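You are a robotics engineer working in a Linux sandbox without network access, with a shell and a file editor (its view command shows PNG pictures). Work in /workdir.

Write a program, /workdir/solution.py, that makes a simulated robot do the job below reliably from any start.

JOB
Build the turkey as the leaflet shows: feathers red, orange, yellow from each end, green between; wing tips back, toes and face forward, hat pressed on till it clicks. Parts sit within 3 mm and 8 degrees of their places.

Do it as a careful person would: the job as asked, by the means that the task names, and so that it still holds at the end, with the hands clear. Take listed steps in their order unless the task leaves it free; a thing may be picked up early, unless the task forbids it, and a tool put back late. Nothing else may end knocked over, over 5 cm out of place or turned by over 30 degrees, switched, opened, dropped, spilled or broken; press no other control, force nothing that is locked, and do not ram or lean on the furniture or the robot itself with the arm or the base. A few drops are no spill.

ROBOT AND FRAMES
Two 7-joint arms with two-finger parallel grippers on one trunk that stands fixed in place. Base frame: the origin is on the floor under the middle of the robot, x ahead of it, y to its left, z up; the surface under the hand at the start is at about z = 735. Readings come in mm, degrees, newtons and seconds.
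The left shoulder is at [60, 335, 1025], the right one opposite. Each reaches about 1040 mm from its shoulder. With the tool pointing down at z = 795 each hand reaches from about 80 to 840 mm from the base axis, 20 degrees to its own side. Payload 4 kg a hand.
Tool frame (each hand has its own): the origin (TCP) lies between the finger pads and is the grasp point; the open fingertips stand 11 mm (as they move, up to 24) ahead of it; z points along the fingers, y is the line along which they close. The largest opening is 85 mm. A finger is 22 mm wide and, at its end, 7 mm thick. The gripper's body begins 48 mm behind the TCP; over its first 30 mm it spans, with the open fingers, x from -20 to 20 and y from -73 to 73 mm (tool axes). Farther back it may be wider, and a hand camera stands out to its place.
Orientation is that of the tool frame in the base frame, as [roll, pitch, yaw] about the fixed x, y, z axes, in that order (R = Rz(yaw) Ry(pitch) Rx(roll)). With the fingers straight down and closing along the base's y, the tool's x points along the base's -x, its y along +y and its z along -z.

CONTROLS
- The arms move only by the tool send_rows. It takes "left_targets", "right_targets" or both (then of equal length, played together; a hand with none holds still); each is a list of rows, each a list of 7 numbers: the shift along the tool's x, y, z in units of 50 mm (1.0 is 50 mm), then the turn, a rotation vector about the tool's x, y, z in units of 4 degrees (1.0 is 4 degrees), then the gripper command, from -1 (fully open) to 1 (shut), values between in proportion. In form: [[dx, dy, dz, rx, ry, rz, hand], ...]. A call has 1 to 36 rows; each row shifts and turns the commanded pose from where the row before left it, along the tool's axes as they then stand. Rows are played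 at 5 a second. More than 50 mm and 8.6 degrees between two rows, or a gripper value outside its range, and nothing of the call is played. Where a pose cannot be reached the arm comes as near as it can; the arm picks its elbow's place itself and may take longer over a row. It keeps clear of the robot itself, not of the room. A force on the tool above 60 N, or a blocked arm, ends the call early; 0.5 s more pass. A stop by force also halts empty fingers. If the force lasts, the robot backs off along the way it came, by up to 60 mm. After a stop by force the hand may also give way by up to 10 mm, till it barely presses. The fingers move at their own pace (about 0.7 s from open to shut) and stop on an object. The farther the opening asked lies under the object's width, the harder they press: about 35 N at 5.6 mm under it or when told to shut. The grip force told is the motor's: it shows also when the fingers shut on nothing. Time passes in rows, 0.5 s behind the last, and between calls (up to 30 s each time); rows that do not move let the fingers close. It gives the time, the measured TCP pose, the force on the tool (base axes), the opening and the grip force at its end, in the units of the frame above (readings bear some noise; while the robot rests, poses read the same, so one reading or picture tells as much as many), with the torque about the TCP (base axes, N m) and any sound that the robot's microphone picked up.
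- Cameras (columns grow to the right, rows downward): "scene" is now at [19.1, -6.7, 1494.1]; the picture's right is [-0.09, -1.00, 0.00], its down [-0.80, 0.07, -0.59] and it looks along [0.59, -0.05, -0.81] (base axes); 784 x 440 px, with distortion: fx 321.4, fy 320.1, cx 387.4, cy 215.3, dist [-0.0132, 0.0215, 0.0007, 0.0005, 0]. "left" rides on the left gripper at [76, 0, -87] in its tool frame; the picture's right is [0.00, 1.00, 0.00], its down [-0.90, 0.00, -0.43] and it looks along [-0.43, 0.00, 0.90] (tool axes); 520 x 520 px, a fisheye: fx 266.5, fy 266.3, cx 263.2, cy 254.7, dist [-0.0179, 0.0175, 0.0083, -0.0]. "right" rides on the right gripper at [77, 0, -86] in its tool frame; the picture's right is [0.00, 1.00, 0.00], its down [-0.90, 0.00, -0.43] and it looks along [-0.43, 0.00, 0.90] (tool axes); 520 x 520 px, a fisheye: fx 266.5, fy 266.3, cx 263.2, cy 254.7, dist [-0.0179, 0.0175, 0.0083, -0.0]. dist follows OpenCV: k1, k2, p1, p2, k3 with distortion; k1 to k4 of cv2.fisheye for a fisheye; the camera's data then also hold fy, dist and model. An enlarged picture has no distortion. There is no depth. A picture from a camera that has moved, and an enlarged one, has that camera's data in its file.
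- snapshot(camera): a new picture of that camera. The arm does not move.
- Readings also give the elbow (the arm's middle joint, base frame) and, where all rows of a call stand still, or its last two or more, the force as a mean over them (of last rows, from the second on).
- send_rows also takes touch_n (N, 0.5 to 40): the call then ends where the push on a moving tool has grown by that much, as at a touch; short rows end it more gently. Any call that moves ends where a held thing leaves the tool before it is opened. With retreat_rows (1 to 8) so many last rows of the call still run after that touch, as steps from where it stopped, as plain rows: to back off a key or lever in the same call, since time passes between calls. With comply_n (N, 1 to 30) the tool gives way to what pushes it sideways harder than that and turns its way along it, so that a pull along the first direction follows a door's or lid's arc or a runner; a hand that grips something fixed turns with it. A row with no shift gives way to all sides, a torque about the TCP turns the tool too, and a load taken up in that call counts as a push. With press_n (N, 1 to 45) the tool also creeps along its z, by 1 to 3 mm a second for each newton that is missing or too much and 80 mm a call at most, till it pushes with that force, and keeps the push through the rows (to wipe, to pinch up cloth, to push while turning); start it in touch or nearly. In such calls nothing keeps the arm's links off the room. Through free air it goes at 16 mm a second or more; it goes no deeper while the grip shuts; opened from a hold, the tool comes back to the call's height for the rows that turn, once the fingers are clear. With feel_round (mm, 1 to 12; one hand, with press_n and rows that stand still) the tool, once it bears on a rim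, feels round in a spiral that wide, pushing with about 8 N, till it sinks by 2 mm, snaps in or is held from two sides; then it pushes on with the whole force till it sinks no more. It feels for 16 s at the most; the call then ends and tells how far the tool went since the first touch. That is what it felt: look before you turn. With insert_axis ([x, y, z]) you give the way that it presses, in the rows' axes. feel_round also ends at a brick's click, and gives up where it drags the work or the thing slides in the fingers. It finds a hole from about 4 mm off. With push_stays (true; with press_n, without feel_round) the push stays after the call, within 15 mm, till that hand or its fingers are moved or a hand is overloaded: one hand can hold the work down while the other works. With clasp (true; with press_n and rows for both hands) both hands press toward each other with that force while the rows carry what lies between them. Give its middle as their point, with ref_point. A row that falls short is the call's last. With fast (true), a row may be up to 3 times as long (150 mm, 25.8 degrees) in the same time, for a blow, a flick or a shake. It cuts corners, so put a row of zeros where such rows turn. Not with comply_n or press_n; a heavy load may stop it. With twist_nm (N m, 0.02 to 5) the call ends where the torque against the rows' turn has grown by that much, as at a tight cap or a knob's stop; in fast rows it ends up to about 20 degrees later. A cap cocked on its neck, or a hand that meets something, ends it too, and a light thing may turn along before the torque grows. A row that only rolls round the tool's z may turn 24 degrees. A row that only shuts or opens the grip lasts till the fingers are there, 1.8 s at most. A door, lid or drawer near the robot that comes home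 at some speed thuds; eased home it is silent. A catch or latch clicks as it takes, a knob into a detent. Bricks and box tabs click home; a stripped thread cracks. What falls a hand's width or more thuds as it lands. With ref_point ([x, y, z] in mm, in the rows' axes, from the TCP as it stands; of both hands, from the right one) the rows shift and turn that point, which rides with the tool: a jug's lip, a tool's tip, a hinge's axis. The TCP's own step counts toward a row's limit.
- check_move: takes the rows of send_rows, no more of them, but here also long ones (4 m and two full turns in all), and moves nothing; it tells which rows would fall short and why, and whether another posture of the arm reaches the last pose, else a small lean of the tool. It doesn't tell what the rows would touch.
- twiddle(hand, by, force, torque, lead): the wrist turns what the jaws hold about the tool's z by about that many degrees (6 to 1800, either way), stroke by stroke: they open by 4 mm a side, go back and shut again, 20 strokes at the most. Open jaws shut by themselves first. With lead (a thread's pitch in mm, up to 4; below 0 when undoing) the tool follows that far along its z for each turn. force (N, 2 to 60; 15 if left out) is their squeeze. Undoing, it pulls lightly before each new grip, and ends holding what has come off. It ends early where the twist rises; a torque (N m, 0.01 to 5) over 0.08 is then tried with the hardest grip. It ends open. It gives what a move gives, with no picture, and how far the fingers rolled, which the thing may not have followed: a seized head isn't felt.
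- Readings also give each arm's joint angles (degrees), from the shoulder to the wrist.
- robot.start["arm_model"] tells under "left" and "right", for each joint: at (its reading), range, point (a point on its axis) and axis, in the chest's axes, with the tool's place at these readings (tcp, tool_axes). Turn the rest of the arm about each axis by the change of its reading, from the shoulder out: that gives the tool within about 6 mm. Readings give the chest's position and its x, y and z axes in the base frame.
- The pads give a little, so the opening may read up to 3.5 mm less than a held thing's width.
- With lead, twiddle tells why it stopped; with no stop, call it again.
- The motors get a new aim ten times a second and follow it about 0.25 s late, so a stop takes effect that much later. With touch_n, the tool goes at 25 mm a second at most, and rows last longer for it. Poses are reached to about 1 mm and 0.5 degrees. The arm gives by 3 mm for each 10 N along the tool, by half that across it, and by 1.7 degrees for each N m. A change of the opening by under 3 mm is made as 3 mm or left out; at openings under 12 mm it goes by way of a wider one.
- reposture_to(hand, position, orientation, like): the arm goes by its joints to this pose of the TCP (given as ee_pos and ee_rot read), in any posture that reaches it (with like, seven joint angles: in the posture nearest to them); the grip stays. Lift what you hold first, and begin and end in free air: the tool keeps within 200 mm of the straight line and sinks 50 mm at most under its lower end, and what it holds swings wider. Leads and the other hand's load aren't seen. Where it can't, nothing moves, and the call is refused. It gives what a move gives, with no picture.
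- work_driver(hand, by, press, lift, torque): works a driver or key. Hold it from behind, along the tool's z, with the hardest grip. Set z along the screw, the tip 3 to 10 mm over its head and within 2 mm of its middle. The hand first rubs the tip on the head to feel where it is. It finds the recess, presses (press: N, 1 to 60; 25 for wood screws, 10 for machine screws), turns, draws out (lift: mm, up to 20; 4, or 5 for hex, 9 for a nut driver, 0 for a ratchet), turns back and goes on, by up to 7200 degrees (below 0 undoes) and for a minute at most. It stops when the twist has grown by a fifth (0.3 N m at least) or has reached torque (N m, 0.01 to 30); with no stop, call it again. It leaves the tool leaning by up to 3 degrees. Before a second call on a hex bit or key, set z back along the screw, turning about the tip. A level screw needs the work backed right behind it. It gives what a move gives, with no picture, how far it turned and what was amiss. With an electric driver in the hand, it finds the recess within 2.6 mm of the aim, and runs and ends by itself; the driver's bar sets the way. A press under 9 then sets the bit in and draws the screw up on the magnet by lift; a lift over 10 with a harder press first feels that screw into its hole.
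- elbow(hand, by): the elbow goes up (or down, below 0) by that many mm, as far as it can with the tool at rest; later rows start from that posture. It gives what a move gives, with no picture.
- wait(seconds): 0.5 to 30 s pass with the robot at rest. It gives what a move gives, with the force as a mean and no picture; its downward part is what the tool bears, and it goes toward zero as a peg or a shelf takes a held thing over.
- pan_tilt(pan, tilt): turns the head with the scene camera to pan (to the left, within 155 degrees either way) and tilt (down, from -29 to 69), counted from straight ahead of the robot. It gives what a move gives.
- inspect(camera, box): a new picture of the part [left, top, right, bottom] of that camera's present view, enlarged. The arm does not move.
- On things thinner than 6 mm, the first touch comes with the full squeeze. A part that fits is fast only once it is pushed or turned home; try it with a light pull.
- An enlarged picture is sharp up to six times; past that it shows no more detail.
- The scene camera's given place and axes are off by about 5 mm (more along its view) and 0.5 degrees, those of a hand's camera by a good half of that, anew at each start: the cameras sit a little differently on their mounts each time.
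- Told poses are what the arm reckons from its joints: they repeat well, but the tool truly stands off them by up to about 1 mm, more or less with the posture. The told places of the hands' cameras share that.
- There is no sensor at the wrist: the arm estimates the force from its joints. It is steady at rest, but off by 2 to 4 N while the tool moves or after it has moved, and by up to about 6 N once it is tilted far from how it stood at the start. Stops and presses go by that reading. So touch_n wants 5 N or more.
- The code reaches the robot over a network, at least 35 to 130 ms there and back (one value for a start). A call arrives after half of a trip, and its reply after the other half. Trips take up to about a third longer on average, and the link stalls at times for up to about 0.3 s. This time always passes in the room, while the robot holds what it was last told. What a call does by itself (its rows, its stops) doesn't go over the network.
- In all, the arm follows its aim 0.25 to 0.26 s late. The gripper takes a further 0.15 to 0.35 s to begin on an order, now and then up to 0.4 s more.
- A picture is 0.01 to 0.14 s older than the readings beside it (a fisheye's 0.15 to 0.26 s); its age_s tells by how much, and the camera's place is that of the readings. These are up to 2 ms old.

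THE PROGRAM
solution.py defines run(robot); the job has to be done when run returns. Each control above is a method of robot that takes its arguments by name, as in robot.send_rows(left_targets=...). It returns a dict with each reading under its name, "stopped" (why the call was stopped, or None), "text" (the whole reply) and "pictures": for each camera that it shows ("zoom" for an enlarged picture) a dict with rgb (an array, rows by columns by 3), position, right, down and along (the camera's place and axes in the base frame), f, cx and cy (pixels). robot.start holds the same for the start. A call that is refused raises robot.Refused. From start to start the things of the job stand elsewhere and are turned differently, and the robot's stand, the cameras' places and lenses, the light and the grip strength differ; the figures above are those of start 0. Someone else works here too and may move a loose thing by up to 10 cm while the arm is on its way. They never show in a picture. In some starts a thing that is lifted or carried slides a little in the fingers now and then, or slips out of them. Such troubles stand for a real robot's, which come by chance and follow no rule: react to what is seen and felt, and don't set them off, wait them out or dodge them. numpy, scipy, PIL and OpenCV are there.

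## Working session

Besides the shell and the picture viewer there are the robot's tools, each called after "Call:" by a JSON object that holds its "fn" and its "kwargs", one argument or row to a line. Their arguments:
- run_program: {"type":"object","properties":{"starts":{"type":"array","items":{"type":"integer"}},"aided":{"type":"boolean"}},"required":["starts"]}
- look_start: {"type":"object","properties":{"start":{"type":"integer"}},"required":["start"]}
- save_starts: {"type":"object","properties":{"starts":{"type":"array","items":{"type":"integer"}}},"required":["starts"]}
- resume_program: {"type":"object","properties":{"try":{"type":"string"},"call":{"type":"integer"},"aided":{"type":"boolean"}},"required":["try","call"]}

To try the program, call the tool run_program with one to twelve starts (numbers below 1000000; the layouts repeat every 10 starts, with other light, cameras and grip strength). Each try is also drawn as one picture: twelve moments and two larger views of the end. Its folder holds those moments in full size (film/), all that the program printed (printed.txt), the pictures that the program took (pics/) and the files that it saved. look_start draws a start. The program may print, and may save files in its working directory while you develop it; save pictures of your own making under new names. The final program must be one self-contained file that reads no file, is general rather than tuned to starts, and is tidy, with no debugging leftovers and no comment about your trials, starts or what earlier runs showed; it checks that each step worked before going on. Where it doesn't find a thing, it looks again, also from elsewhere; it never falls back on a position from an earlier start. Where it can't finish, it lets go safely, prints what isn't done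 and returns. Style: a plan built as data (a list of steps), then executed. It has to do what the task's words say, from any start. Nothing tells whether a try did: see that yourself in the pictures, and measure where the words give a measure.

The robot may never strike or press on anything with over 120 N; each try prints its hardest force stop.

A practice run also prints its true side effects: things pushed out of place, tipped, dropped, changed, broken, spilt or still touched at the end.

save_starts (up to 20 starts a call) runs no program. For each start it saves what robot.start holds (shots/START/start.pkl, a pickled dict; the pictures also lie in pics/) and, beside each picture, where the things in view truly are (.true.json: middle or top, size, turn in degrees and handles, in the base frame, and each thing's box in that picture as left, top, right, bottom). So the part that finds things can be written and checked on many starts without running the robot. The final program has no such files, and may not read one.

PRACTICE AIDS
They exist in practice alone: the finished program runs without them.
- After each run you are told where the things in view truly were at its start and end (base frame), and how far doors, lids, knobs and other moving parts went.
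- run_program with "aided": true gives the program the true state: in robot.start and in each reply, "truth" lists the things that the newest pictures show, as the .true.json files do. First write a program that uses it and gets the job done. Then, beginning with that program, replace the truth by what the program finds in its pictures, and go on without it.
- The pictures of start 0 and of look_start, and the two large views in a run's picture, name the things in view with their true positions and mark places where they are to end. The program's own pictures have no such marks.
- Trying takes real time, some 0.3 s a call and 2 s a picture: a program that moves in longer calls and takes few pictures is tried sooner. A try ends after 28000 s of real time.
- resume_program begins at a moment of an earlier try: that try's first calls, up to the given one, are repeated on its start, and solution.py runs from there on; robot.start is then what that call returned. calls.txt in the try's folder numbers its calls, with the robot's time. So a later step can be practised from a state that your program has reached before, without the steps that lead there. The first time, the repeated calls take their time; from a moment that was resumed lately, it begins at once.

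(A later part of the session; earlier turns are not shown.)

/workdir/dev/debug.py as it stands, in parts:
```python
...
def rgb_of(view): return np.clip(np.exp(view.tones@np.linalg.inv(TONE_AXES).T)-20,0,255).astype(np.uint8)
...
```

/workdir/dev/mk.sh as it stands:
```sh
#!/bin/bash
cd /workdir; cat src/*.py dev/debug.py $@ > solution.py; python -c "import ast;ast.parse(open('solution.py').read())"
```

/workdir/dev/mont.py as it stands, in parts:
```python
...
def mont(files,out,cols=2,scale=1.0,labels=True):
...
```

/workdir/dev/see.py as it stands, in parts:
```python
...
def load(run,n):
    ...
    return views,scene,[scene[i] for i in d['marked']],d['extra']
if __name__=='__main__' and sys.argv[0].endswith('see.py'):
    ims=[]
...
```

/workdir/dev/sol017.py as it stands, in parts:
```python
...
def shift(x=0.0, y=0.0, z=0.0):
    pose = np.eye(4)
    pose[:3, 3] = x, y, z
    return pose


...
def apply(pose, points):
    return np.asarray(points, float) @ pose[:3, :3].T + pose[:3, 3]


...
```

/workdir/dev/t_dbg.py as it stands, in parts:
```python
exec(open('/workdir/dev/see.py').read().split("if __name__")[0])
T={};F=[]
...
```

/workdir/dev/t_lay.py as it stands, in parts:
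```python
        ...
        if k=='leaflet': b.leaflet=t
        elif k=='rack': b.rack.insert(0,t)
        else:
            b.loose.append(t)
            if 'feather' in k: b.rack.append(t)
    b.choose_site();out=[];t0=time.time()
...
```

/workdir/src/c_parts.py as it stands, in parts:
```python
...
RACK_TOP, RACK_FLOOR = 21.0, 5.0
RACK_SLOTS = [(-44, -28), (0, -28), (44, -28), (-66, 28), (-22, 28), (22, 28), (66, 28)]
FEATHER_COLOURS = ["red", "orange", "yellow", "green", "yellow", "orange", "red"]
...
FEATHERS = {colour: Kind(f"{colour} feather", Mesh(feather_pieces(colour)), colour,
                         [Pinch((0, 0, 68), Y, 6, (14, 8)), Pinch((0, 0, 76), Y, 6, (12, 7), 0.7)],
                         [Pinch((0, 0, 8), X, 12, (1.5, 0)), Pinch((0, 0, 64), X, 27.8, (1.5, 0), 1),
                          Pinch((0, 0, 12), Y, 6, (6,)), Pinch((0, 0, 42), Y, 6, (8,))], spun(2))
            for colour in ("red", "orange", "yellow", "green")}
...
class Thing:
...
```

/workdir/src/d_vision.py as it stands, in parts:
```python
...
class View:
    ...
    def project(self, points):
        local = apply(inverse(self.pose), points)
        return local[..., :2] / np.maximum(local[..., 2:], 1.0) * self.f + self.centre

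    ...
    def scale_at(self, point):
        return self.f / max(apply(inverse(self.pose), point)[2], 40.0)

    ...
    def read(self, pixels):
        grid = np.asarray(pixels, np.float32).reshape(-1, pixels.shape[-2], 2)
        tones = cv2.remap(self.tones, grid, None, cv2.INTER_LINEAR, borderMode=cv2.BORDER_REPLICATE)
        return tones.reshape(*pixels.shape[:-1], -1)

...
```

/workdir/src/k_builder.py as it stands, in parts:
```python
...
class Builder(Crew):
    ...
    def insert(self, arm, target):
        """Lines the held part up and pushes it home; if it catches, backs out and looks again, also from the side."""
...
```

```bash
cd /workdir && cat dev/t_find.py; python - <<'E'
import pickle
print([k for k,p in pickle.load(open('dev/lay7.pkl','rb'))])
E
```

```text
exec(open('/workdir/dev/lib.py').read())
def mosaic(views,f=1100):
    lo=np.min([-v.centre/v.f for v in views],0);hi=np.max([(np.array(v.tones.shape[1::-1])-v.centre)/v.f for v in views],0)
    size=((hi-lo)*f).astype(int);S=np.zeros((size[1],size[0],3),np.float32);W=np.zeros((size[1],size[0],1),np.float32)
    for v in views:
        k=f/v.f;M=np.array([[k,0,-v.centre[0]*k-lo[0]*f],[0,k,-v.centre[1]*k-lo[1]*f]])
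        h,w=v.tones.shape[:2];wt=np.outer(np.minimum(np.arange(h),np.arange(h)[::-1]).clip(0,40),np.minimum(np.arange(w),np.arange(w)[::-1]).clip(0,40)).astype(np.float32)
        t=cv2.warpAffine(v.tones,M,tuple(size.tolist()));wt=cv2.warpAffine(wt,M,tuple(size.tolist()))[...,None]
        both=(wt[...,0]>0)&(W[...,0]>0)
        if both.any(): t+=np.median(S[both]/W[both]-t[both],0)
        S+=t*wt;W+=wt
    return View(np.where(W>0,S/np.maximum(W,1e-6),4.0).astype(np.float32),views[0].pose,f,-lo*f)
ims=[]
for n in eval(sys.argv[1]):
    L=pickle.load(open(f'/workdir/runs/008_start{n}/log.pkl','rb'));t0=time.time()
    V=mosaic([mkview(l['pic']) for l in L[1:5]]);table=735
    G=np.array([(x,y,735) for x in range(330,700,10) for y in range(-400,150,10)],float)
    mat=np.median(V.read(V.project(G)),0)
    scene=[];labels=[];out=[]
    S=mkview(L[0]['pic']);m2=np.median(S.read(S.project(G)),0);C=mat_outline(S,735);allowed=lambda s:inside_by(C,s)>8
    for kind,cnt in [(LEAFLET,1),(LOG,1),(FULL_RACK,1),(BLOCK,1),(BODY,1),(HEAD,1),(HAT,1),(FOOT,2),(BEAD,2),(WING,2),(COLLAR,1)]:
        R=[];t1=time.time()
        if kind is LEAFLET:
            S=mkview(L[0]['pic'])
            m2=np.median(S.read(S.project(G)),0)
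            R=[recognise(kind,S,[standing(kind,np.eye(4),-90+y,np.array([900,-40.]),735) for y in range(-20,21,4)],scene,220)]
        else:
            nt=len([t for t in kind.twins if t[2,2]>0])
            for s in sightings(kind,V,scene,table,allowed,cnt+3):
                R.append(recognise(kind,V,[standing(kind,np.eye(4),y,s,table) for y in np.arange(0,360/nt,12)],scene,kind.mesh.radius*0.7))
        R=sorted([r for r in R if r[1]],key=lambda r:-r[0])
        for r,t in R[:cnt]: scene.append(t);labels.append(f'{t.kind.name} {r:.2f}')
        out.append(f"{kind.name[:5]} "+'/'.join(f'{r*100:.0f}' for r,_ in R))
    print(n,' '.join(out),round(time.time()-t0,1))
    pickle.dump(C,open(f'/workdir/dev/mat{n}.pkl','wb'))
    T=json.load(open(f'/workdir/shots/{n}/pics/000_scene.true.json'))['things']
    for t in T[:0]:
        if 'feather' in t['name']: continue
        b=min(scene,key=lambda s:norm(s.middle[:2]-t['centre'][:2]))
        print('   ',b.kind.name[:4],(b.middle-t['centre'])[:2].round(),round(wrap(heading(b.pose)-t['yaw'])),end='')
    pickle.dump([(t.kind.name,t.pose) for t in scene],open(f'/workdir/dev/lay{n}.pkl','wb'))
    im=overlay(V,scene,scene,1,labels);c=V.project(np.array([[1000,450,800],[300,-700,735.]]));ims.append(im[max(0,int(c[0,1])):int(c[1,1])-150,max(0,int(c[0,0])):int(c[1,0])-250])
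mont(ims,'/workdir/dev/m.png',2,0.8)
['leaflet', 'log slice', 'rack', 'tail block', 'body', 'head', 'hat', 'foot', 'foot', 'bead', 'bead', 'wing', 'wing', 'collar']
```

```bash
cd /workdir && python - <<'E'
s=open('dev/t_lay.py').read()
s=s.replace("""        elif k=='rack': b.rack.insert(0,t)
""","""        elif k=='rack':
            cols=list(np.random.default_rng(n).permutation(FEATHER_COLOURS))
            fe=[Thing(FEATHERS[c],p@shift(x,y,RACK_FLOOR)) for c,(x,y) in zip(cols,RACK_SLOTS)];b.rack=[t]+fe;b.loose+=fe
""")
open('dev/t_lay.py','w').write(s)
E
(python dev/t_lay.py "[7,1,3,5,9]" > /tmp/l1.txt 2>&1 & python dev/t_lay.py "[0,2,4,6,8]" > /tmp/l2.txt 2>&1; wait); cat /tmp/l1.txt /tmp/l2.txt
```

```text
7 [390.  70.] loce:r1 tack:l8 fe 1:l3 fe 7:l2 fe 2:l1 fe 6:l1 fe 3:l1 fe 5:l1 fe 4:l0 riot:r0 leot:r2 riad:r0 lead:r1 body:r1 ring:r1 leng:r4>r1 coar:r4 head:r0 haat:r1 13s
1 [430. -90.] clear bead:r0 clear wing:r0 loce:l0 tack:l8 fe 1:l4>l1 fe 7:l2 fe 2:l2 fe 6:l1 fe 3:l1 fe 5:l1 fe 4:l1 riot:r0 leot:r1 riad:r0 lead:r1 body:r1 ring:r1 leng:r1>l1 coar:l0 head:r2 haat:r1 20s
3 [410. -50.] clear wing:r0 loce:l0 tack:l1 fe 1:r7 fe 7:l2 fe 2:l2 fe 6:l1 fe 3:l1 fe 5:l1 fe 4:l0 riot:r1 leot:r7 riad:r0 lead:r5 body:r1 ring:r1 leng:r1 coar:r0 head:r0 haat:r1 13s
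5 [410.  10.] loce:r1 tack:l5 fe 1:r3 fe 7:l4 fe 2:r2 fe 6:l1 fe 3:l1 fe 5:l1 fe 4:l2 riot:r2 leot:r2 riad:r2 lead:r1 body:l1 ring:r1 leng:r5>r1 coar:r1 head:r0 haat:r1 6s
9 [390. -30.] clear body:r0 loce:l0 tack:l1 fe 1:l6 fe 7:l2 fe 2:l2 fe 6:l1 fe 3:l1 fe 5:l1 fe 4:l0 riot:l5 leot:r1 riad:r0 lead:r1 body:l1 ring:r1 leng:r1 coar:r2 head:r0 haat:l1 9s
0 [390.  30.] clear body:r0 loce:r0 tack:l1 fe 1:r3 fe 7:l2 fe 2:l1 fe 6:l1 fe 3:l1 fe 5:l1 fe 4:l0 riot:r0 leot:r1 riad:r0 lead:r7 body:r1 ring:r1 leng:r1 coar:r0 head:r4 haat:r1 16s
2 [430. -50.] clear foot:r1 clear coll:r0 loce:l1 tack:l1 fe 1:r6 fe 7:l2 fe 2:r2 fe 6:l1 fe 3:l1 fe 5:l1 fe 4:l0 riot:r1 leot:r1 riad:r0 lead:r8 body:r1 ring:r1 leng:r2 coar:r0 head:r12>r0 haat:r1 10s
4 [ 450. -110.] clear wing:r0 loce:r0 tack:l2 fe 1:r3 fe 7:l3 fe 2:r2 fe 6:l1 fe 3:r1 fe 5:l1 fe 4:l1 riot:r1 leot:r1 riad:r0 lead:r1 body:r1 ring:l1 leng:r1 coar:l0 head:r1 haat:r2 5s
6 [390. -90.] clear body:l1 clear bead:r0 loce:l0 tack:l1 fe 1:r4 fe 7:l2 fe 2:l2 fe 6:l1 fe 3:l1 fe 5:l1 fe 4:l0 riot:r1 leot:r1 riad:r0 lead:r1 body:l1 ring:r1 leng:l1 coar:r0 head:r10 haat:r1 7s
8 [410.  70.] loce:r1 tack:l8 fe 1:r3 fe 7:l2 fe 2:l2 fe 6:l1 fe 3:l1 fe 5:l1 fe 4:l0 riot:r0 leot:r7>r1 riad:r0 lead:r7 body:r1 ring:l11>r1 leng:r1 coar:r0 head:r0 haat:r1 9s
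```

```bash
cd /workdir && dev/mk.sh && wc -l solution.py
```

```text
2380 solution.py
```

Call:
{"fn": "run_program", "kwargs": {
  "starts": [10,13,16,17,18]
}}

```text
start 10: the program ran to its end; ended at 1594 s after 642 calls; force stops 0; side effects: none; picture: runs/022_start10/film.png
truly, at the start (base frame, mm): log slice middle [613.0, -93.0, 768.0], turned -92.0 degrees; tail block middle [709.0, 172.0, 789.0], turned -75.0 degrees; tail feather middle [567.0, 117.0, 788.0], turned -109.0 degrees; tail feather middle [613.0, 77.0, 788.0], turned -109.0 degrees; tail feather middle [552.0, 75.0, 788.0], turned -109.0 degrees; tail feather middle [598.0, 36.0, 788.0], turned -109.0 degrees; tail feather middle [641.0, 161.0, 788.0], turned -109.0 degrees; tail feather middle [581.0, 158.0, 788.0], turned -109.0 degrees; tail feather middle [627.0, 119.0, 788.0], turned -109.0 degrees; turkey foot middle [670.0, -230.0, 740.0], turned 65.0 degrees; leg bead middle [904.0, -368.0, 744.0], turned 94.0 degrees; turkey wing middle [526.0, -227.0, 751.0], turned 126.0 degrees; turkey foot middle [707.0, -429.0, 740.0], turned -26.0 degrees; leg bead middle [466.0, -225.0, 744.0], turned -2.0 degrees; turkey wing middle [635.0, -283.0, 751.0], turned -18.0 degrees; turkey body middle [433.0, -39.0, 774.0], turned 108.0 degrees
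truly, at the end (base frame, mm): log slice middle [390.0, 31.0, 768.0], turned -101.0 degrees; tail block middle [435.0, 22.0, 799.0], turned 79.0 degrees; tail feather middle [419.0, -58.0, 831.0], turned 79.0 degrees; tail feather middle [424.0, -39.0, 859.0], turned -101.0 degrees; tail feather middle [428.0, -12.0, 878.0], turned 79.0 degrees; tail feather middle [436.0, 22.0, 885.0], turned 79.0 degrees; tail feather middle [442.0, 57.0, 878.0], turned -101.0 degrees; tail feather middle [448.0, 84.0, 859.0], turned 79.0 degrees; tail feather middle [451.0, 102.0, 831.0], turned 79.0 degrees; turkey foot middle [362.0, 53.0, 762.0], turned -100.0 degrees; turkey wing middle [391.0, 67.0, 812.0], turned -11.0 degrees; turkey foot middle [356.0, 20.0, 762.0], turned -101.0 degrees; leg bead middle [376.0, 52.0, 776.0], turned 87.0 degrees; turkey wing middle [377.0, -2.0, 812.0], turned -11.0 degrees; turkey body middle [372.0, 35.0, 824.0], turned -101.0 degrees; frilled collar middle [372.0, 35.0, 845.0], turned -12.0 degrees
Setback: the bead does not show at its place.
Setback: no hold gets the wing to its place.
The turkey is built.

start 13: the program ran to its end; ended at 1379 s after 604 calls; force stops 0; side effects: none; picture: runs/022_start13/film.png
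truly, at the start (base frame, mm): log slice middle [630.0, 51.0, 768.0], turned -85.0 degrees; tail block middle [717.0, 340.0, 789.0], turned -83.0 degrees; tail feather middle [586.0, 251.0, 788.0], turned -74.0 degrees; tail feather middle [646.0, 245.0, 788.0], turned -74.0 degrees; tail feather middle [598.0, 208.0, 788.0], turned -74.0 degrees; tail feather middle [658.0, 202.0, 788.0], turned -74.0 degrees; tail feather middle [622.0, 329.0, 788.0], turned -74.0 degrees; tail feather middle [574.0, 293.0, 788.0], turned -74.0 degrees; tail feather middle [634.0, 287.0, 788.0], turned -74.0 degrees; turkey foot middle [707.0, -242.0, 740.0], turned 76.0 degrees; leg bead middle [858.0, -145.0, 744.0], turned 132.0 degrees; turkey wing middle [466.0, 20.0, 751.0], turned -153.0 degrees; turkey foot middle [803.0, -236.0, 740.0], turned 166.0 degrees; leg bead middle [607.0, -257.0, 744.0], turned -143.0 degrees; turkey wing middle [551.0, -274.0, 751.0], turned 118.0 degrees; turkey body middle [737.0, -367.0, 774.0], turned -147.0 degrees
truly, at the end (base frame, mm): log slice middle [390.0, -48.0, 768.0], turned -112.0 degrees; tail block middle [433.0, -66.0, 799.0], turned 67.0 degrees; tail feather middle [401.0, -141.0, 831.0], turned 67.0 degrees; tail feather middle [408.0, -124.0, 859.0], turned -113.0 degrees; tail feather middle [419.0, -98.0, 878.0], turned 67.0 degrees; tail feather middle [432.0, -66.0, 885.0], turned -113.0 degrees; tail feather middle [446.0, -33.0, 878.0], turned -113.0 degrees; tail feather middle [457.0, -8.0, 859.0], turned -113.0 degrees; tail feather middle [463.0, 10.0, 831.0], turned 67.0 degrees; turkey foot middle [368.0, -21.0, 762.0], turned -112.0 degrees; turkey wing middle [399.0, -13.0, 812.0], turned -23.0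 degrees; turkey foot middle [355.0, -51.0, 762.0], turned -113.0 degrees; leg bead middle [380.0, -26.0, 776.0], turned -66.0 degrees; turkey wing middle [371.0, -78.0, 812.0], turned -23.0 degrees; turkey body middle [374.0, -41.0, 824.0], turned -113.0 degrees; frilled collar middle [374.0, -41.0, 845.0], turned -24.0 degrees
Setback: the red feather slipped out of the fingers.
Setback: the right arm met something.
Setback: the wing slipped out of the fingers.
Setback: the wing has shifted too far in the fingers.
The turkey is built.

start 16: the program ran to its end; ended at 1679 s after 759 calls; force stops 0; side effects: none; picture: runs/022_start16/film.png
truly, at the start (base frame, mm): log slice middle [605.0, -3.0, 768.0], turned -89.0 degrees; tail block middle [710.0, 287.0, 789.0], turned -72.0 degrees; tail feather middle [525.0, 206.0, 788.0], turned -108.0 degrees; tail feather middle [571.0, 168.0, 788.0], turned -108.0 degrees; tail feather middle [511.0, 164.0, 788.0], turned -108.0 degrees; tail feather middle [557.0, 126.0, 788.0], turned -108.0 degrees; tail feather middle [598.0, 251.0, 788.0], turned -108.0 degrees; tail feather middle [538.0, 248.0, 788.0], turned -108.0 degrees; tail feather middle [585.0, 209.0, 788.0], turned -108.0 degrees; turkey foot middle [593.0, -143.0, 740.0], turned -25.0 degrees; leg bead middle [364.0, -98.0, 744.0], turned -54.0 degrees; turkey wing middle [508.0, -134.0, 751.0], turned 155.0 degrees; turkey foot middle [471.0, -462.0, 740.0], turned -169.0 degrees; leg bead middle [650.0, -159.0, 744.0], turned 167.0 degrees; turkey wing middle [577.0, -348.0, 751.0], turned -112.0 degrees; turkey body middle [343.0, -206.0, 774.0], turned -44.0 degrees
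truly, at the end (base frame, mm): log slice middle [388.0, -110.0, 768.0], turned -120.0 degrees; tail block middle [428.0, -133.0, 799.0], turned -120.0 degrees; tail feather middle [387.0, -203.0, 831.0], turned -120.0 degrees; tail feather middle [396.0, -187.0, 859.0], turned -120.0 degrees; tail feather middle [410.0, -163.0, 878.0], turned 60.0 degrees; tail feather middle [428.0, -132.0, 885.0], turned 59.0 degrees; tail feather middle [446.0, -103.0, 878.0], turned 60.0 degrees; tail feather middle [460.0, -78.0, 859.0], turned 60.0 degrees; tail feather middle [469.0, -62.0, 831.0], turned 60.0 degrees; turkey foot middle [370.0, -80.0, 762.0], turned -119.0 degrees; leg bead middle [382.0, -86.0, 776.0], turned -1.0 degrees; turkey wing middle [366.0, -137.0, 812.0], turned -29.0 degrees; turkey foot middle [353.0, -109.0, 762.0], turned -120.0 degrees; leg bead middle [364.0, -116.0, 776.0], turned -118.0 degrees; turkey wing middle [401.0, -76.0, 812.0], turned -29.0 degrees; turkey body middle [373.0, -100.0, 824.0], turned -119.0 degrees
Setback: the red feather has shifted too far in the fingers.
Setback: the jaws did not shut squarely on the red feather.
Setback: the red feather is not where it was seen.
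Setback: the foot has shifted too far in the fingers.
Setback: no hold gets the wing to its place.
Setback: the wing slipped out of the fingers.
The turkey is built.

start 17: the program ran to its end; ended at 1379 s after 579 calls; force stops 0; side effects: none; picture: runs/022_start17/film.png
truly, at the start (base frame, mm): log slice middle [674.0, -44.0, 768.0], turned -116.0 degrees; tail block middle [816.0, 284.0, 789.0], turned -96.0 degrees; tail feather middle [582.0, 208.0, 788.0], turned -107.0 degrees; tail feather middle [629.0, 171.0, 788.0], turned -107.0 degrees; tail feather middle [569.0, 166.0, 788.0], turned -107.0 degrees; tail feather middle [617.0, 129.0, 788.0], turned -107.0 degrees; tail feather middle [654.0, 256.0, 788.0], turned -107.0 degrees; tail feather middle [594.0, 250.0, 788.0], turned -107.0 degrees; tail feather middle [642.0, 213.0, 788.0], turned -107.0 degrees; turkey foot middle [736.0, -291.0, 740.0], turned -61.0 degrees; leg bead middle [758.0, -224.0, 744.0], turned -167.0 degrees; turkey wing middle [888.0, -271.0, 751.0], turned 53.0 degrees; turkey foot middle [678.0, -215.0, 740.0], turned -139.0 degrees; leg bead middle [424.0, -143.0, 744.0], turned -169.0 degrees; turkey wing middle [603.0, -378.0, 751.0], turned -94.0 degrees; turkey body middle [589.0, -233.0, 774.0], turned 37.0 degrees
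truly, at the end (base frame, mm): log slice middle [409.0, -111.0, 768.0], turned -120.0 degrees; tail block middle [449.0, -135.0, 799.0], turned 60.0 degrees; tail feather middle [407.0, -205.0, 831.0], turned -120.0 degrees; tail feather middle [417.0, -189.0, 859.0], turned -120.0 degrees; tail feather middle [431.0, -165.0, 878.0], turned 60.0 degrees; tail feather middle [449.0, -135.0, 885.0], turned -120.0 degrees; tail feather middle [466.0, -105.0, 878.0], turned -120.0 degrees; tail feather middle [480.0, -80.0, 859.0], turned -120.0 degrees; tail feather middle [489.0, -64.0, 831.0], turned -120.0 degrees; turkey foot middle [374.0, -111.0, 762.0], turned -120.0 degrees; leg bead middle [385.0, -117.0, 776.0], turned 149.0 degrees; turkey wing middle [387.0, -139.0, 812.0], turned -30.0 degrees; turkey foot middle [391.0, -82.0, 762.0], turned -120.0 degrees; leg bead middle [402.0, -87.0, 776.0], turned -111.0 degrees; turkey wing middle [422.0, -78.0, 812.0], turned -30.0 degrees; turkey body middle [394.0, -102.0, 824.0], turned -120.0 degrees
Setback: no hold gets the wing to its place.
The turkey is built.

start 18: the program ran to its end; ended at 658 s after 311 calls; force stops 0; side effects: none; picture: runs/022_start18/film.png
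truly, at the start (base frame, mm): log slice middle [715.0, -49.0, 768.0], turned 83.0 degrees; tail block middle [790.0, 184.0, 789.0], turned -101.0 degrees; tail feather middle [602.0, 164.0, 788.0], turned -84.0 degrees; tail feather middle [660.0, 148.0, 788.0], turned -84.0 degrees; tail feather middle [607.0, 120.0, 788.0], turned -84.0 degrees; tail feather middle [665.0, 105.0, 788.0], turned -84.0 degrees; tail feather middle [650.0, 236.0, 788.0], turned -84.0 degrees; tail feather middle [597.0, 208.0, 788.0], turned -84.0 degrees; tail feather middle [655.0, 192.0, 788.0], turned -84.0 degrees; turkey foot middle [903.0, -475.0, 740.0], turned 166.0 degrees; leg bead middle [925.0, -390.0, 744.0], turned -139.0 degrees; turkey wing middle [837.0, -110.0, 751.0], turned -75.0 degrees; turkey foot middle [607.0, -272.0, 740.0], turned 107.0 degrees; leg bead middle [493.0, -124.0, 744.0], turned 166.0 degrees; turkey wing middle [723.0, -323.0, 751.0], turned -25.0 degrees; turkey body middle [498.0, -283.0, 774.0], turned 4.0 degrees
truly, at the end (base frame, mm): log slice middle [409.0, 73.0, 768.0], turned -95.0 degrees; tail block middle [455.0, 68.0, 799.0], turned -95.0 degrees; tail feather middle [447.0, -13.0, 831.0], turned 85.0 degrees; tail feather middle [461.0, 131.0, 859.0], turned 85.0 degrees; tail feather middle [451.0, 33.0, 878.0], turned -95.0 degrees; tail feather middle [454.0, 68.0, 885.0], turned -95.0 degrees; tail feather middle [458.0, 103.0, 878.0], turned 85.0 degrees; tail feather middle [449.0, 6.0, 859.0], turned -95.0 degrees; tail feather middle [462.0, 150.0, 831.0], turned 85.0 degrees; turkey foot middle [377.0, 58.0, 762.0], turned -94.0 degrees; leg bead middle [389.0, 58.0, 776.0], turned 170.0 degrees; turkey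 wing middle [426.0, -175.0, 751.0], turned -60.0 degrees; turkey foot middle [379.0, 92.0, 762.0], turned -94.0 degrees; leg bead middle [392.0, 91.0, 776.0], turned -96.0 degrees; turkey wing middle [723.0, -323.0, 751.0], turned -25.0 degrees; turkey body middle [391.0, 74.0, 824.0], turned -94.0 degrees
Setback: the left arm fell short.
Setback: the left arm fell short.
Setback: the left arm fell short.
Setback: the left arm fell short.
Setback: the left arm fell short.
Setback: the left arm fell short.
Setback: the left arm fell short.
Setback: the left arm fell short.
Not done: right wing, left wing, collar, head, hat.
```

```bash
cd /workdir; ls runs/022_start10 | grep -v '^[vs][0-9]' ; ls runs/022_start10/film; for s in 10 13 16 17 18; do echo "--- $s"; grep -E "SETBACK|pressed|TAP|heard|inspect|PUT DOWN|EXC|^end|^    [a-z]{2}[a-z ]" runs/022_start$s/log.txt | grep -v "call .*stopped=touch" | cut -c1-260 | head -40; done
```

```text
calls.txt
film
film.png
log.txt
pics
printed.txt
solution.py
00_0s.png
01_55s.png
02_116s.png
03_177s.png
04_252s.png
05_365s.png
06_558s.png
07_783s.png
08_969s.png
09_1133s.png
10_1402s.png
11_1594s.png
--- 10
SETBACK the bead does not show at its place call 255 t=594 real=607 ['run', 'run', 'work', 'do', 'build_in', 'check']
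inspect v 50 [] call 270 t=636 real=636
    talock:0.64/0.4 feer 1:0.69/0.3 feer 7:0.65/0.2 feer 2:0.64/0.3 feer 6:0.57/0.4 feer 3:0.65/0.4 feer 5:0.65/0.4 feer 4:0.77/0.4 rifoot:0.59/0.7 lefoot:0.53/0.6 ribead:0.48/0.3
SETBACK no hold gets the wing to its place call 520 t=1282 real=1227 ['_run_code', '<module>', 'run', 'run', 'work', 'do', 'build_in', 'bring']
inspect v 108 [] call 536 t=1323 real=1255
    talock:0.69/0.7 feer 1:0.70/0.3 feer 7:0.66/0.3 feer 2:0.65/0.3 feer 6:0.57/0.6 feer 3:0.65/0.3 feer 5:0.66/0.4 feer 4:0.77/0.5 rifoot:0.58/0.5 lefoot:0.61/0.6 ribead:0.47/0.2 lebead:0.53/0.2 bobody:0.68/0.1
    call 631 send_rows stopped=None ['heard: snap']
  pressed [-0.5 -1.9 15.3] [ 0.9  1.   0.5  0.1  0.2 -0.2]
inspect v 125 [] call 642 t=1594 real=1608
    talock:0.72/0.6 feer 1:0.72/0.4 feer 7:0.65/0.4 feer 2:0.66/0.2 feer 6:0.58/0.4 feer 3:0.65/0.3 feer 5:0.66/0.2 feer 4:0.77/0.6 rifoot:0.58/0.5 lefoot:0.59/0.6 ribead:0.55/0.1 lebead:0.47/0.2 bobody:0.67/0.2 riwing:0.60/0.2 lewing:0.62/0.5 collar:0.71/0.4 
end call 642 t=1594 real=1609
--- 13
    call 69 send_rows stopped=stopped in row 6 (left hand): the held thing left the tool; the commanded pose is now the measured one 
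SETBACK the red feather slipped out of the fingers call 70 t=161 real=156 ['do', 'build_in', 'bring', 'travel', 'travel', 'move', 'play']
inspect v 12 [] call 86 t=198 real=184
    talock:0.74/0.9
    call 216 send_rows stopped=stopped in row 8 (left hand): the force on the tool changed by as much as was asked; the commanded pose now li 
    call 297 send_rows stopped=stopped in row 6 (right hand): the force on the tool changed by as much as was asked; the commanded pose now l 
SETBACK the right arm met something call 396 t=860 real=919 ['run', 'run', 'work', 'do', 'build_in', 'bring', 'insert', 'move']
  PUT DOWN right call 396 t=860 real=919
    call 399 send_rows stopped=stopped in row 17 (right hand): the force on the tool changed by as much as was asked; the commanded pose now  
inspect v 74 [] call 418 t=914 real=964
    talock:0.69/0.5 feer 1:0.69/0.3 feer 7:0.70/0.3 feer 2:0.69/0.4 feer 6:0.61/0.5 feer 3:0.64/0.5 feer 5:0.68/0.5 feer 4:0.76/0.4 rifoot:0.59/0.6 lefoot:0.56/0.5 ribead:0.24/0.1 lebead:0.31/0.3 bobody:0.62/0.4
    call 426 send_rows stopped=stopped in row 4 (right hand): the held thing left the tool; the commanded pose is now the measured one 
SETBACK the wing slipped out of the fingers call 427 t=935 real=978 ['do', 'build_in', 'bring', 'travel', 'travel', 'move', 'play']
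inspect v 77 [] call 442 t=976 real=1012
    talock:0.69/0.4 feer 1:0.70/0.3 feer 7:0.70/0.3 feer 2:0.69/0.4 feer 6:0.61/0.5 feer 3:0.64/0.5 feer 5:0.69/0.4 feer 4:0.76/0.4 rifoot:0.58/0.6 lefoot:0.57/0.5 ribead:0.27/0.1 lebead:0.31/0.3 bobody:0.62/0.4
SETBACK the wing has shifted too far in the fingers call 503 t=1124 real=1172 ['run', 'run', 'work', 'do', 'build_in', 'bring', 'insert', 'line_up']
  PUT DOWN right call 505 t=1132 real=1179
inspect v 89 [] call 524 t=1185 real=1224
    talock:0.68/0.5 feer 1:0.70/0.2 feer 7:0.70/0.2 feer 2:0.70/0.4 feer 6:0.61/0.5 feer 3:0.65/0.6 feer 5:0.68/0.4 feer 4:0.77/0.3 rifoot:0.58/0.4 lefoot:0.56/0.5 ribead:0.29/0.1 lebead:0.33/0.2 bobody:0.60/0.6 riwing:0.61/0.4
    call 591 send_rows stopped=None ['heard: snap']
  pressed [-1.1 -1.  13.8] [ 0.8  0.9  1.9 -0.5  0.4 -0.3]
inspect v 102 [] call 604 t=1379 real=1484
    talock:0.72/0.6 feer 1:0.70/0.3 feer 7:0.70/0.3 feer 2:0.68/0.3 feer 6:0.61/0.6 feer 3:0.66/0.3 feer 5:0.70/0.3 feer 4:0.78/0.4 rifoot:0.56/0.6 lefoot:0.55/0.5 ribead:0.25/0.1 lebead:0.33/0.1 bobody:0.63/0.6 riwing:0.59/0.4 lewing:0.56/0.7 collar:0.72/0.5 
end call 604 t=1379 real=1484
--- 16
SETBACK the red feather has shifted too far in the fingers call 96 t=216 real=222 ['run', 'run', 'work', 'do', 'build_in', 'bring', 'insert', 'line_up']
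  PUT DOWN left call 96 t=216 real=222
inspect v 17 [] call 118 t=272 real=267
    talock:0.76/0.6
SETBACK the jaws did not shut squarely on the red feather call 125 t=290 real=279 ['run', 'work', 'do', 'build_in', 'bring', 'pick', 'take']
inspect v 20 [] call 143 t=334 real=310
    talock:0.75/0.6
SETBACK the red feather is not where it was seen call 146 t=343 real=316 ['work', 'do', 'build_in', 'bring', 'pick', 'locate']
inspect v 23 [] call 164 t=388 real=348
    talock:0.75/0.6
SETBACK the foot has shifted too far in the fingers call 329 t=722 real=700 ['run', 'run', 'work', 'do', 'build_in', 'bring', 'insert', 'line_up']
  PUT DOWN right call 329 t=722 real=700
inspect v 60 [] call 349 t=770 real=741
    talock:0.63/0.5 feer 1:0.65/0.1 feer 7:0.66/0.1 feer 2:0.63/0.2 feer 6:0.60/0.7 feer 3:0.64/0.3 feer 5:0.64/0.5 feer 4:0.76/0.2 rifoot:0.66/0.7
    call 376 send_rows stopped=stopped in row 8 (right hand): the force on the tool changed by as much as was asked; the commanded pose now l 
SETBACK no hold gets the wing to its place call 556 t=1202 real=1240 ['_run_code', '<module>', 'run', 'run', 'work', 'do', 'build_in', 'bring']
inspect v 96 [] call 573 t=1241 real=1267
    talock:0.71/0.6 feer 1:0.66/0.1 feer 7:0.67/0.2 feer 2:0.67/0.3 feer 6:0.61/0.5 feer 3:0.66/0.6 feer 5:0.66/0.4 feer 4:0.76/0.3 rifoot:0.61/1.0 lefoot:0.59/0.8 ribead:0.30/0.2 lebead:0.49/0.9 bobody:0.63/0.3
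    call 580 send_rows stopped=stopped in row 23 (right hand): the held thing left the tool; the commanded pose is now the measured one ['heard: thud']
SETBACK the wing slipped out of the fingers call 581 t=1265 real=1286 ['do', 'build_in', 'bring', 'travel', 'travel', 'move', 'play']
inspect v 99 [] call 598 t=1302 real=1317
    talock:0.70/0.5 feer 1:0.66/0.2 feer 7:0.67/0.2 feer 2:0.67/0.2 feer 6:0.62/0.5 feer 3:0.65/0.5 feer 5:0.65/0.3 feer 4:0.76/0.3 rifoot:0.61/1.0 lefoot:0.58/0.8 ribead:0.30/0.2 lebead:0.48/0.9 bobody:0.63/0.3
    call 746 send_rows stopped=None ['heard: snap']
  pressed [ 2.4  0.8 15.8] [ 0.9 -0.1  0.2  0.   0.6 -0.3]
inspect v 126 [] call 759 t=1679 real=1758
    talock:0.74/0.4 feer 1:0.66/0.2 feer 7:0.67/0.2 feer 2:0.67/0.1 feer 6:0.64/0.3 feer 3:0.64/0.3 feer 5:0.65/0.3 feer 4:0.77/0.3 rifoot:0.58/0.8 lefoot:0.59/0.8 ribead:0.30/0.2 lebead:0.45/1.0 bobody:0.64/0.5 riwing:0.56/0.4 lewing:0.59/0.6 collar:0.70/0.7 
end call 759 t=1679 real=1758
--- 17
SETBACK no hold gets the wing to its place call 443 t=1046 real=1072 ['_run_code', '<module>', 'run', 'run', 'work', 'do', 'build_in', 'bring']
inspect v 78 [] call 462 t=1090 real=1104
    talock:0.72/0.7 feer 1:0.71/0.2 feer 7:0.68/0.2 feer 2:0.69/0.5 feer 6:0.62/0.5 feer 3:0.70/0.3 feer 5:0.69/0.5 feer 4:0.78/0.4 rifoot:0.63/0.8 lefoot:0.63/0.7 ribead:0.41/0.3 lebead:0.49/0.6 bobody:0.68/0.7
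    call 566 send_rows stopped=None ['heard: snap']
  pressed [-2.1  0.  14.9] [-0.5  0.8  0.3 -0.6 -0.3  0. ]
inspect v 97 [] call 579 t=1378 real=1469
    talock:0.76/0.7 feer 1:0.72/0.3 feer 7:0.68/0.2 feer 2:0.67/0.4 feer 6:0.65/0.5 feer 3:0.67/0.3 feer 5:0.70/0.5 feer 4:0.79/0.3 rifoot:0.61/0.7 lefoot:0.62/0.7 ribead:0.44/0.2 lebead:0.47/0.5 bobody:0.68/0.5 riwing:0.63/0.2 lewing:0.63/0.4 collar:0.71/0.5 
end call 579 t=1378 real=1470
--- 18
SETBACK the left arm fell short call 286 t=635 real=676 ['do', 'build_in', 'bring', 'pick', 'travel', 'travel', 'park', 'travel', 'travel', 'move']
SETBACK the left arm fell short call 289 t=638 real=678 ['run', 'run', 'work', 'recover', 'free_hands', 'park', 'travel', 'travel', 'move']
SETBACK the left arm fell short call 292 t=641 real=680 ['run', 'run', 'work', 'recover', 'free_hands', 'park', 'travel', 'travel', 'move']
SETBACK the left arm fell short call 295 t=644 real=682 ['run', 'run', 'work', 'recover', 'free_hands', 'park', 'travel', 'travel', 'move']
SETBACK the left arm fell short call 298 t=648 real=684 ['run', 'run', 'work', 'recover', 'free_hands', 'park', 'travel', 'travel', 'move']
SETBACK the left arm fell short call 301 t=650 real=686 ['run', 'run', 'work', 'recover', 'free_hands', 'park', 'travel', 'travel', 'move']
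SETBACK the left arm fell short call 303 t=652 real=687 ['run', 'run', 'work', 'recover', 'free_hands', 'park', 'travel', 'travel', 'move']
SETBACK the left arm fell short call 305 t=654 real=688 ['run', 'run', 'work', 'recover', 'free_hands', 'park', 'travel', 'travel', 'move']
SETBACK the left arm fell short call 307 t=655 real=689 ['_run_module_as_main', '_run_code', '<module>', 'run', 'run', 'free_hands', 'park', 'travel', 'travel', 'move']
SETBACK the left arm fell short call 309 t=657 real=690 ['_run_module_as_main', '_run_code', '<module>', 'run', 'run', 'free_hands', 'park', 'travel', 'travel', 'move']
SETBACK the left arm fell short call 311 t=658 real=691 ['_run_module_as_main', '_run_code', '<module>', 'run', 'run', 'free_hands', 'park', 'travel', 'travel', 'move']
end call 311 t=658 real=691
```

View /workdir/runs/022_start10/film.png

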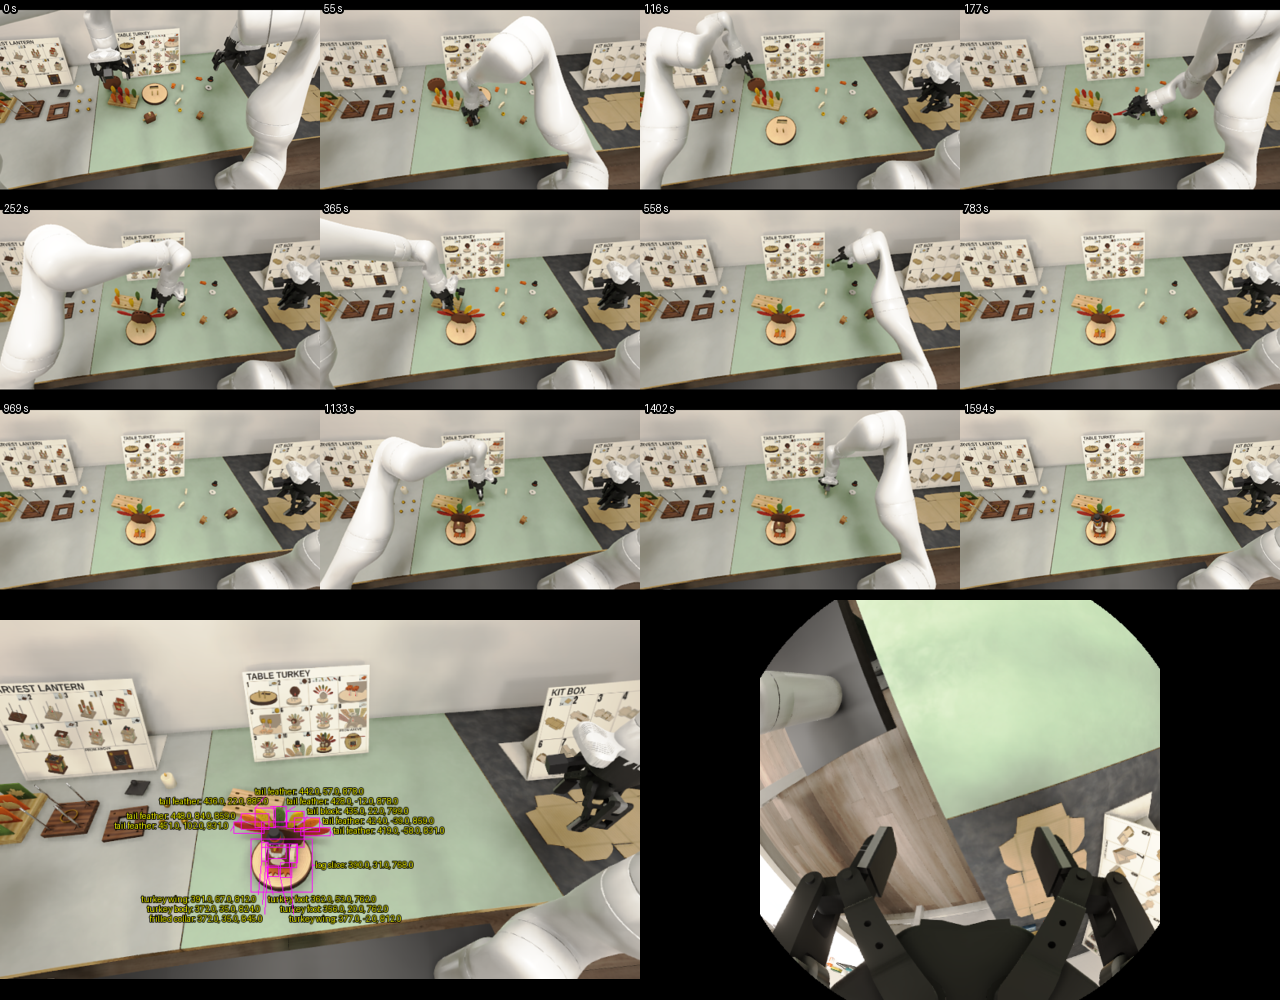

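```bash
cd /workdir && cat > dev/fin.py <<'E'
# final inspection views of runs: python dev/fin.py 022 -> dev/m.png
exec(open('/workdir/dev/see.py').read().split("if __name__")[0])
import re,os
ims=[]
for d in sorted(glob.glob(f'/workdir/runs/{sys.argv[1]}_*')):
    m=re.findall(r'inspect v (\d+)',open(d+'/log.txt').read())
    if not m: continue
    views,scene,marked,_=load(os.path.basename(d),int(m[-1]))
    for v in views[:int(sys.argv[2]) if len(sys.argv)>2 else 1]:
        c=v.project(apply(marked[0].pose,(0,0,85)));k=v.scale_at(marked[0].middle)*135
        M=np.array([[160/k,0,160-c[0]*160/k],[0,160/k,160-c[1]*160/k]])
        im=cv2.warpAffine(rgb_of(v),M,(320,320),flags=cv2.INTER_AREA);cv2.putText(im,d.split('start')[1],(4,16),0,0.6,(255,0,0),2);ims.append(im)
mont(ims,'/workdir/dev/m.png',int(sys.argv[3]) if len(sys.argv)>3 else 5,1)
E
python dev/fin.py 022 2 4
```

```text
(no output)
```

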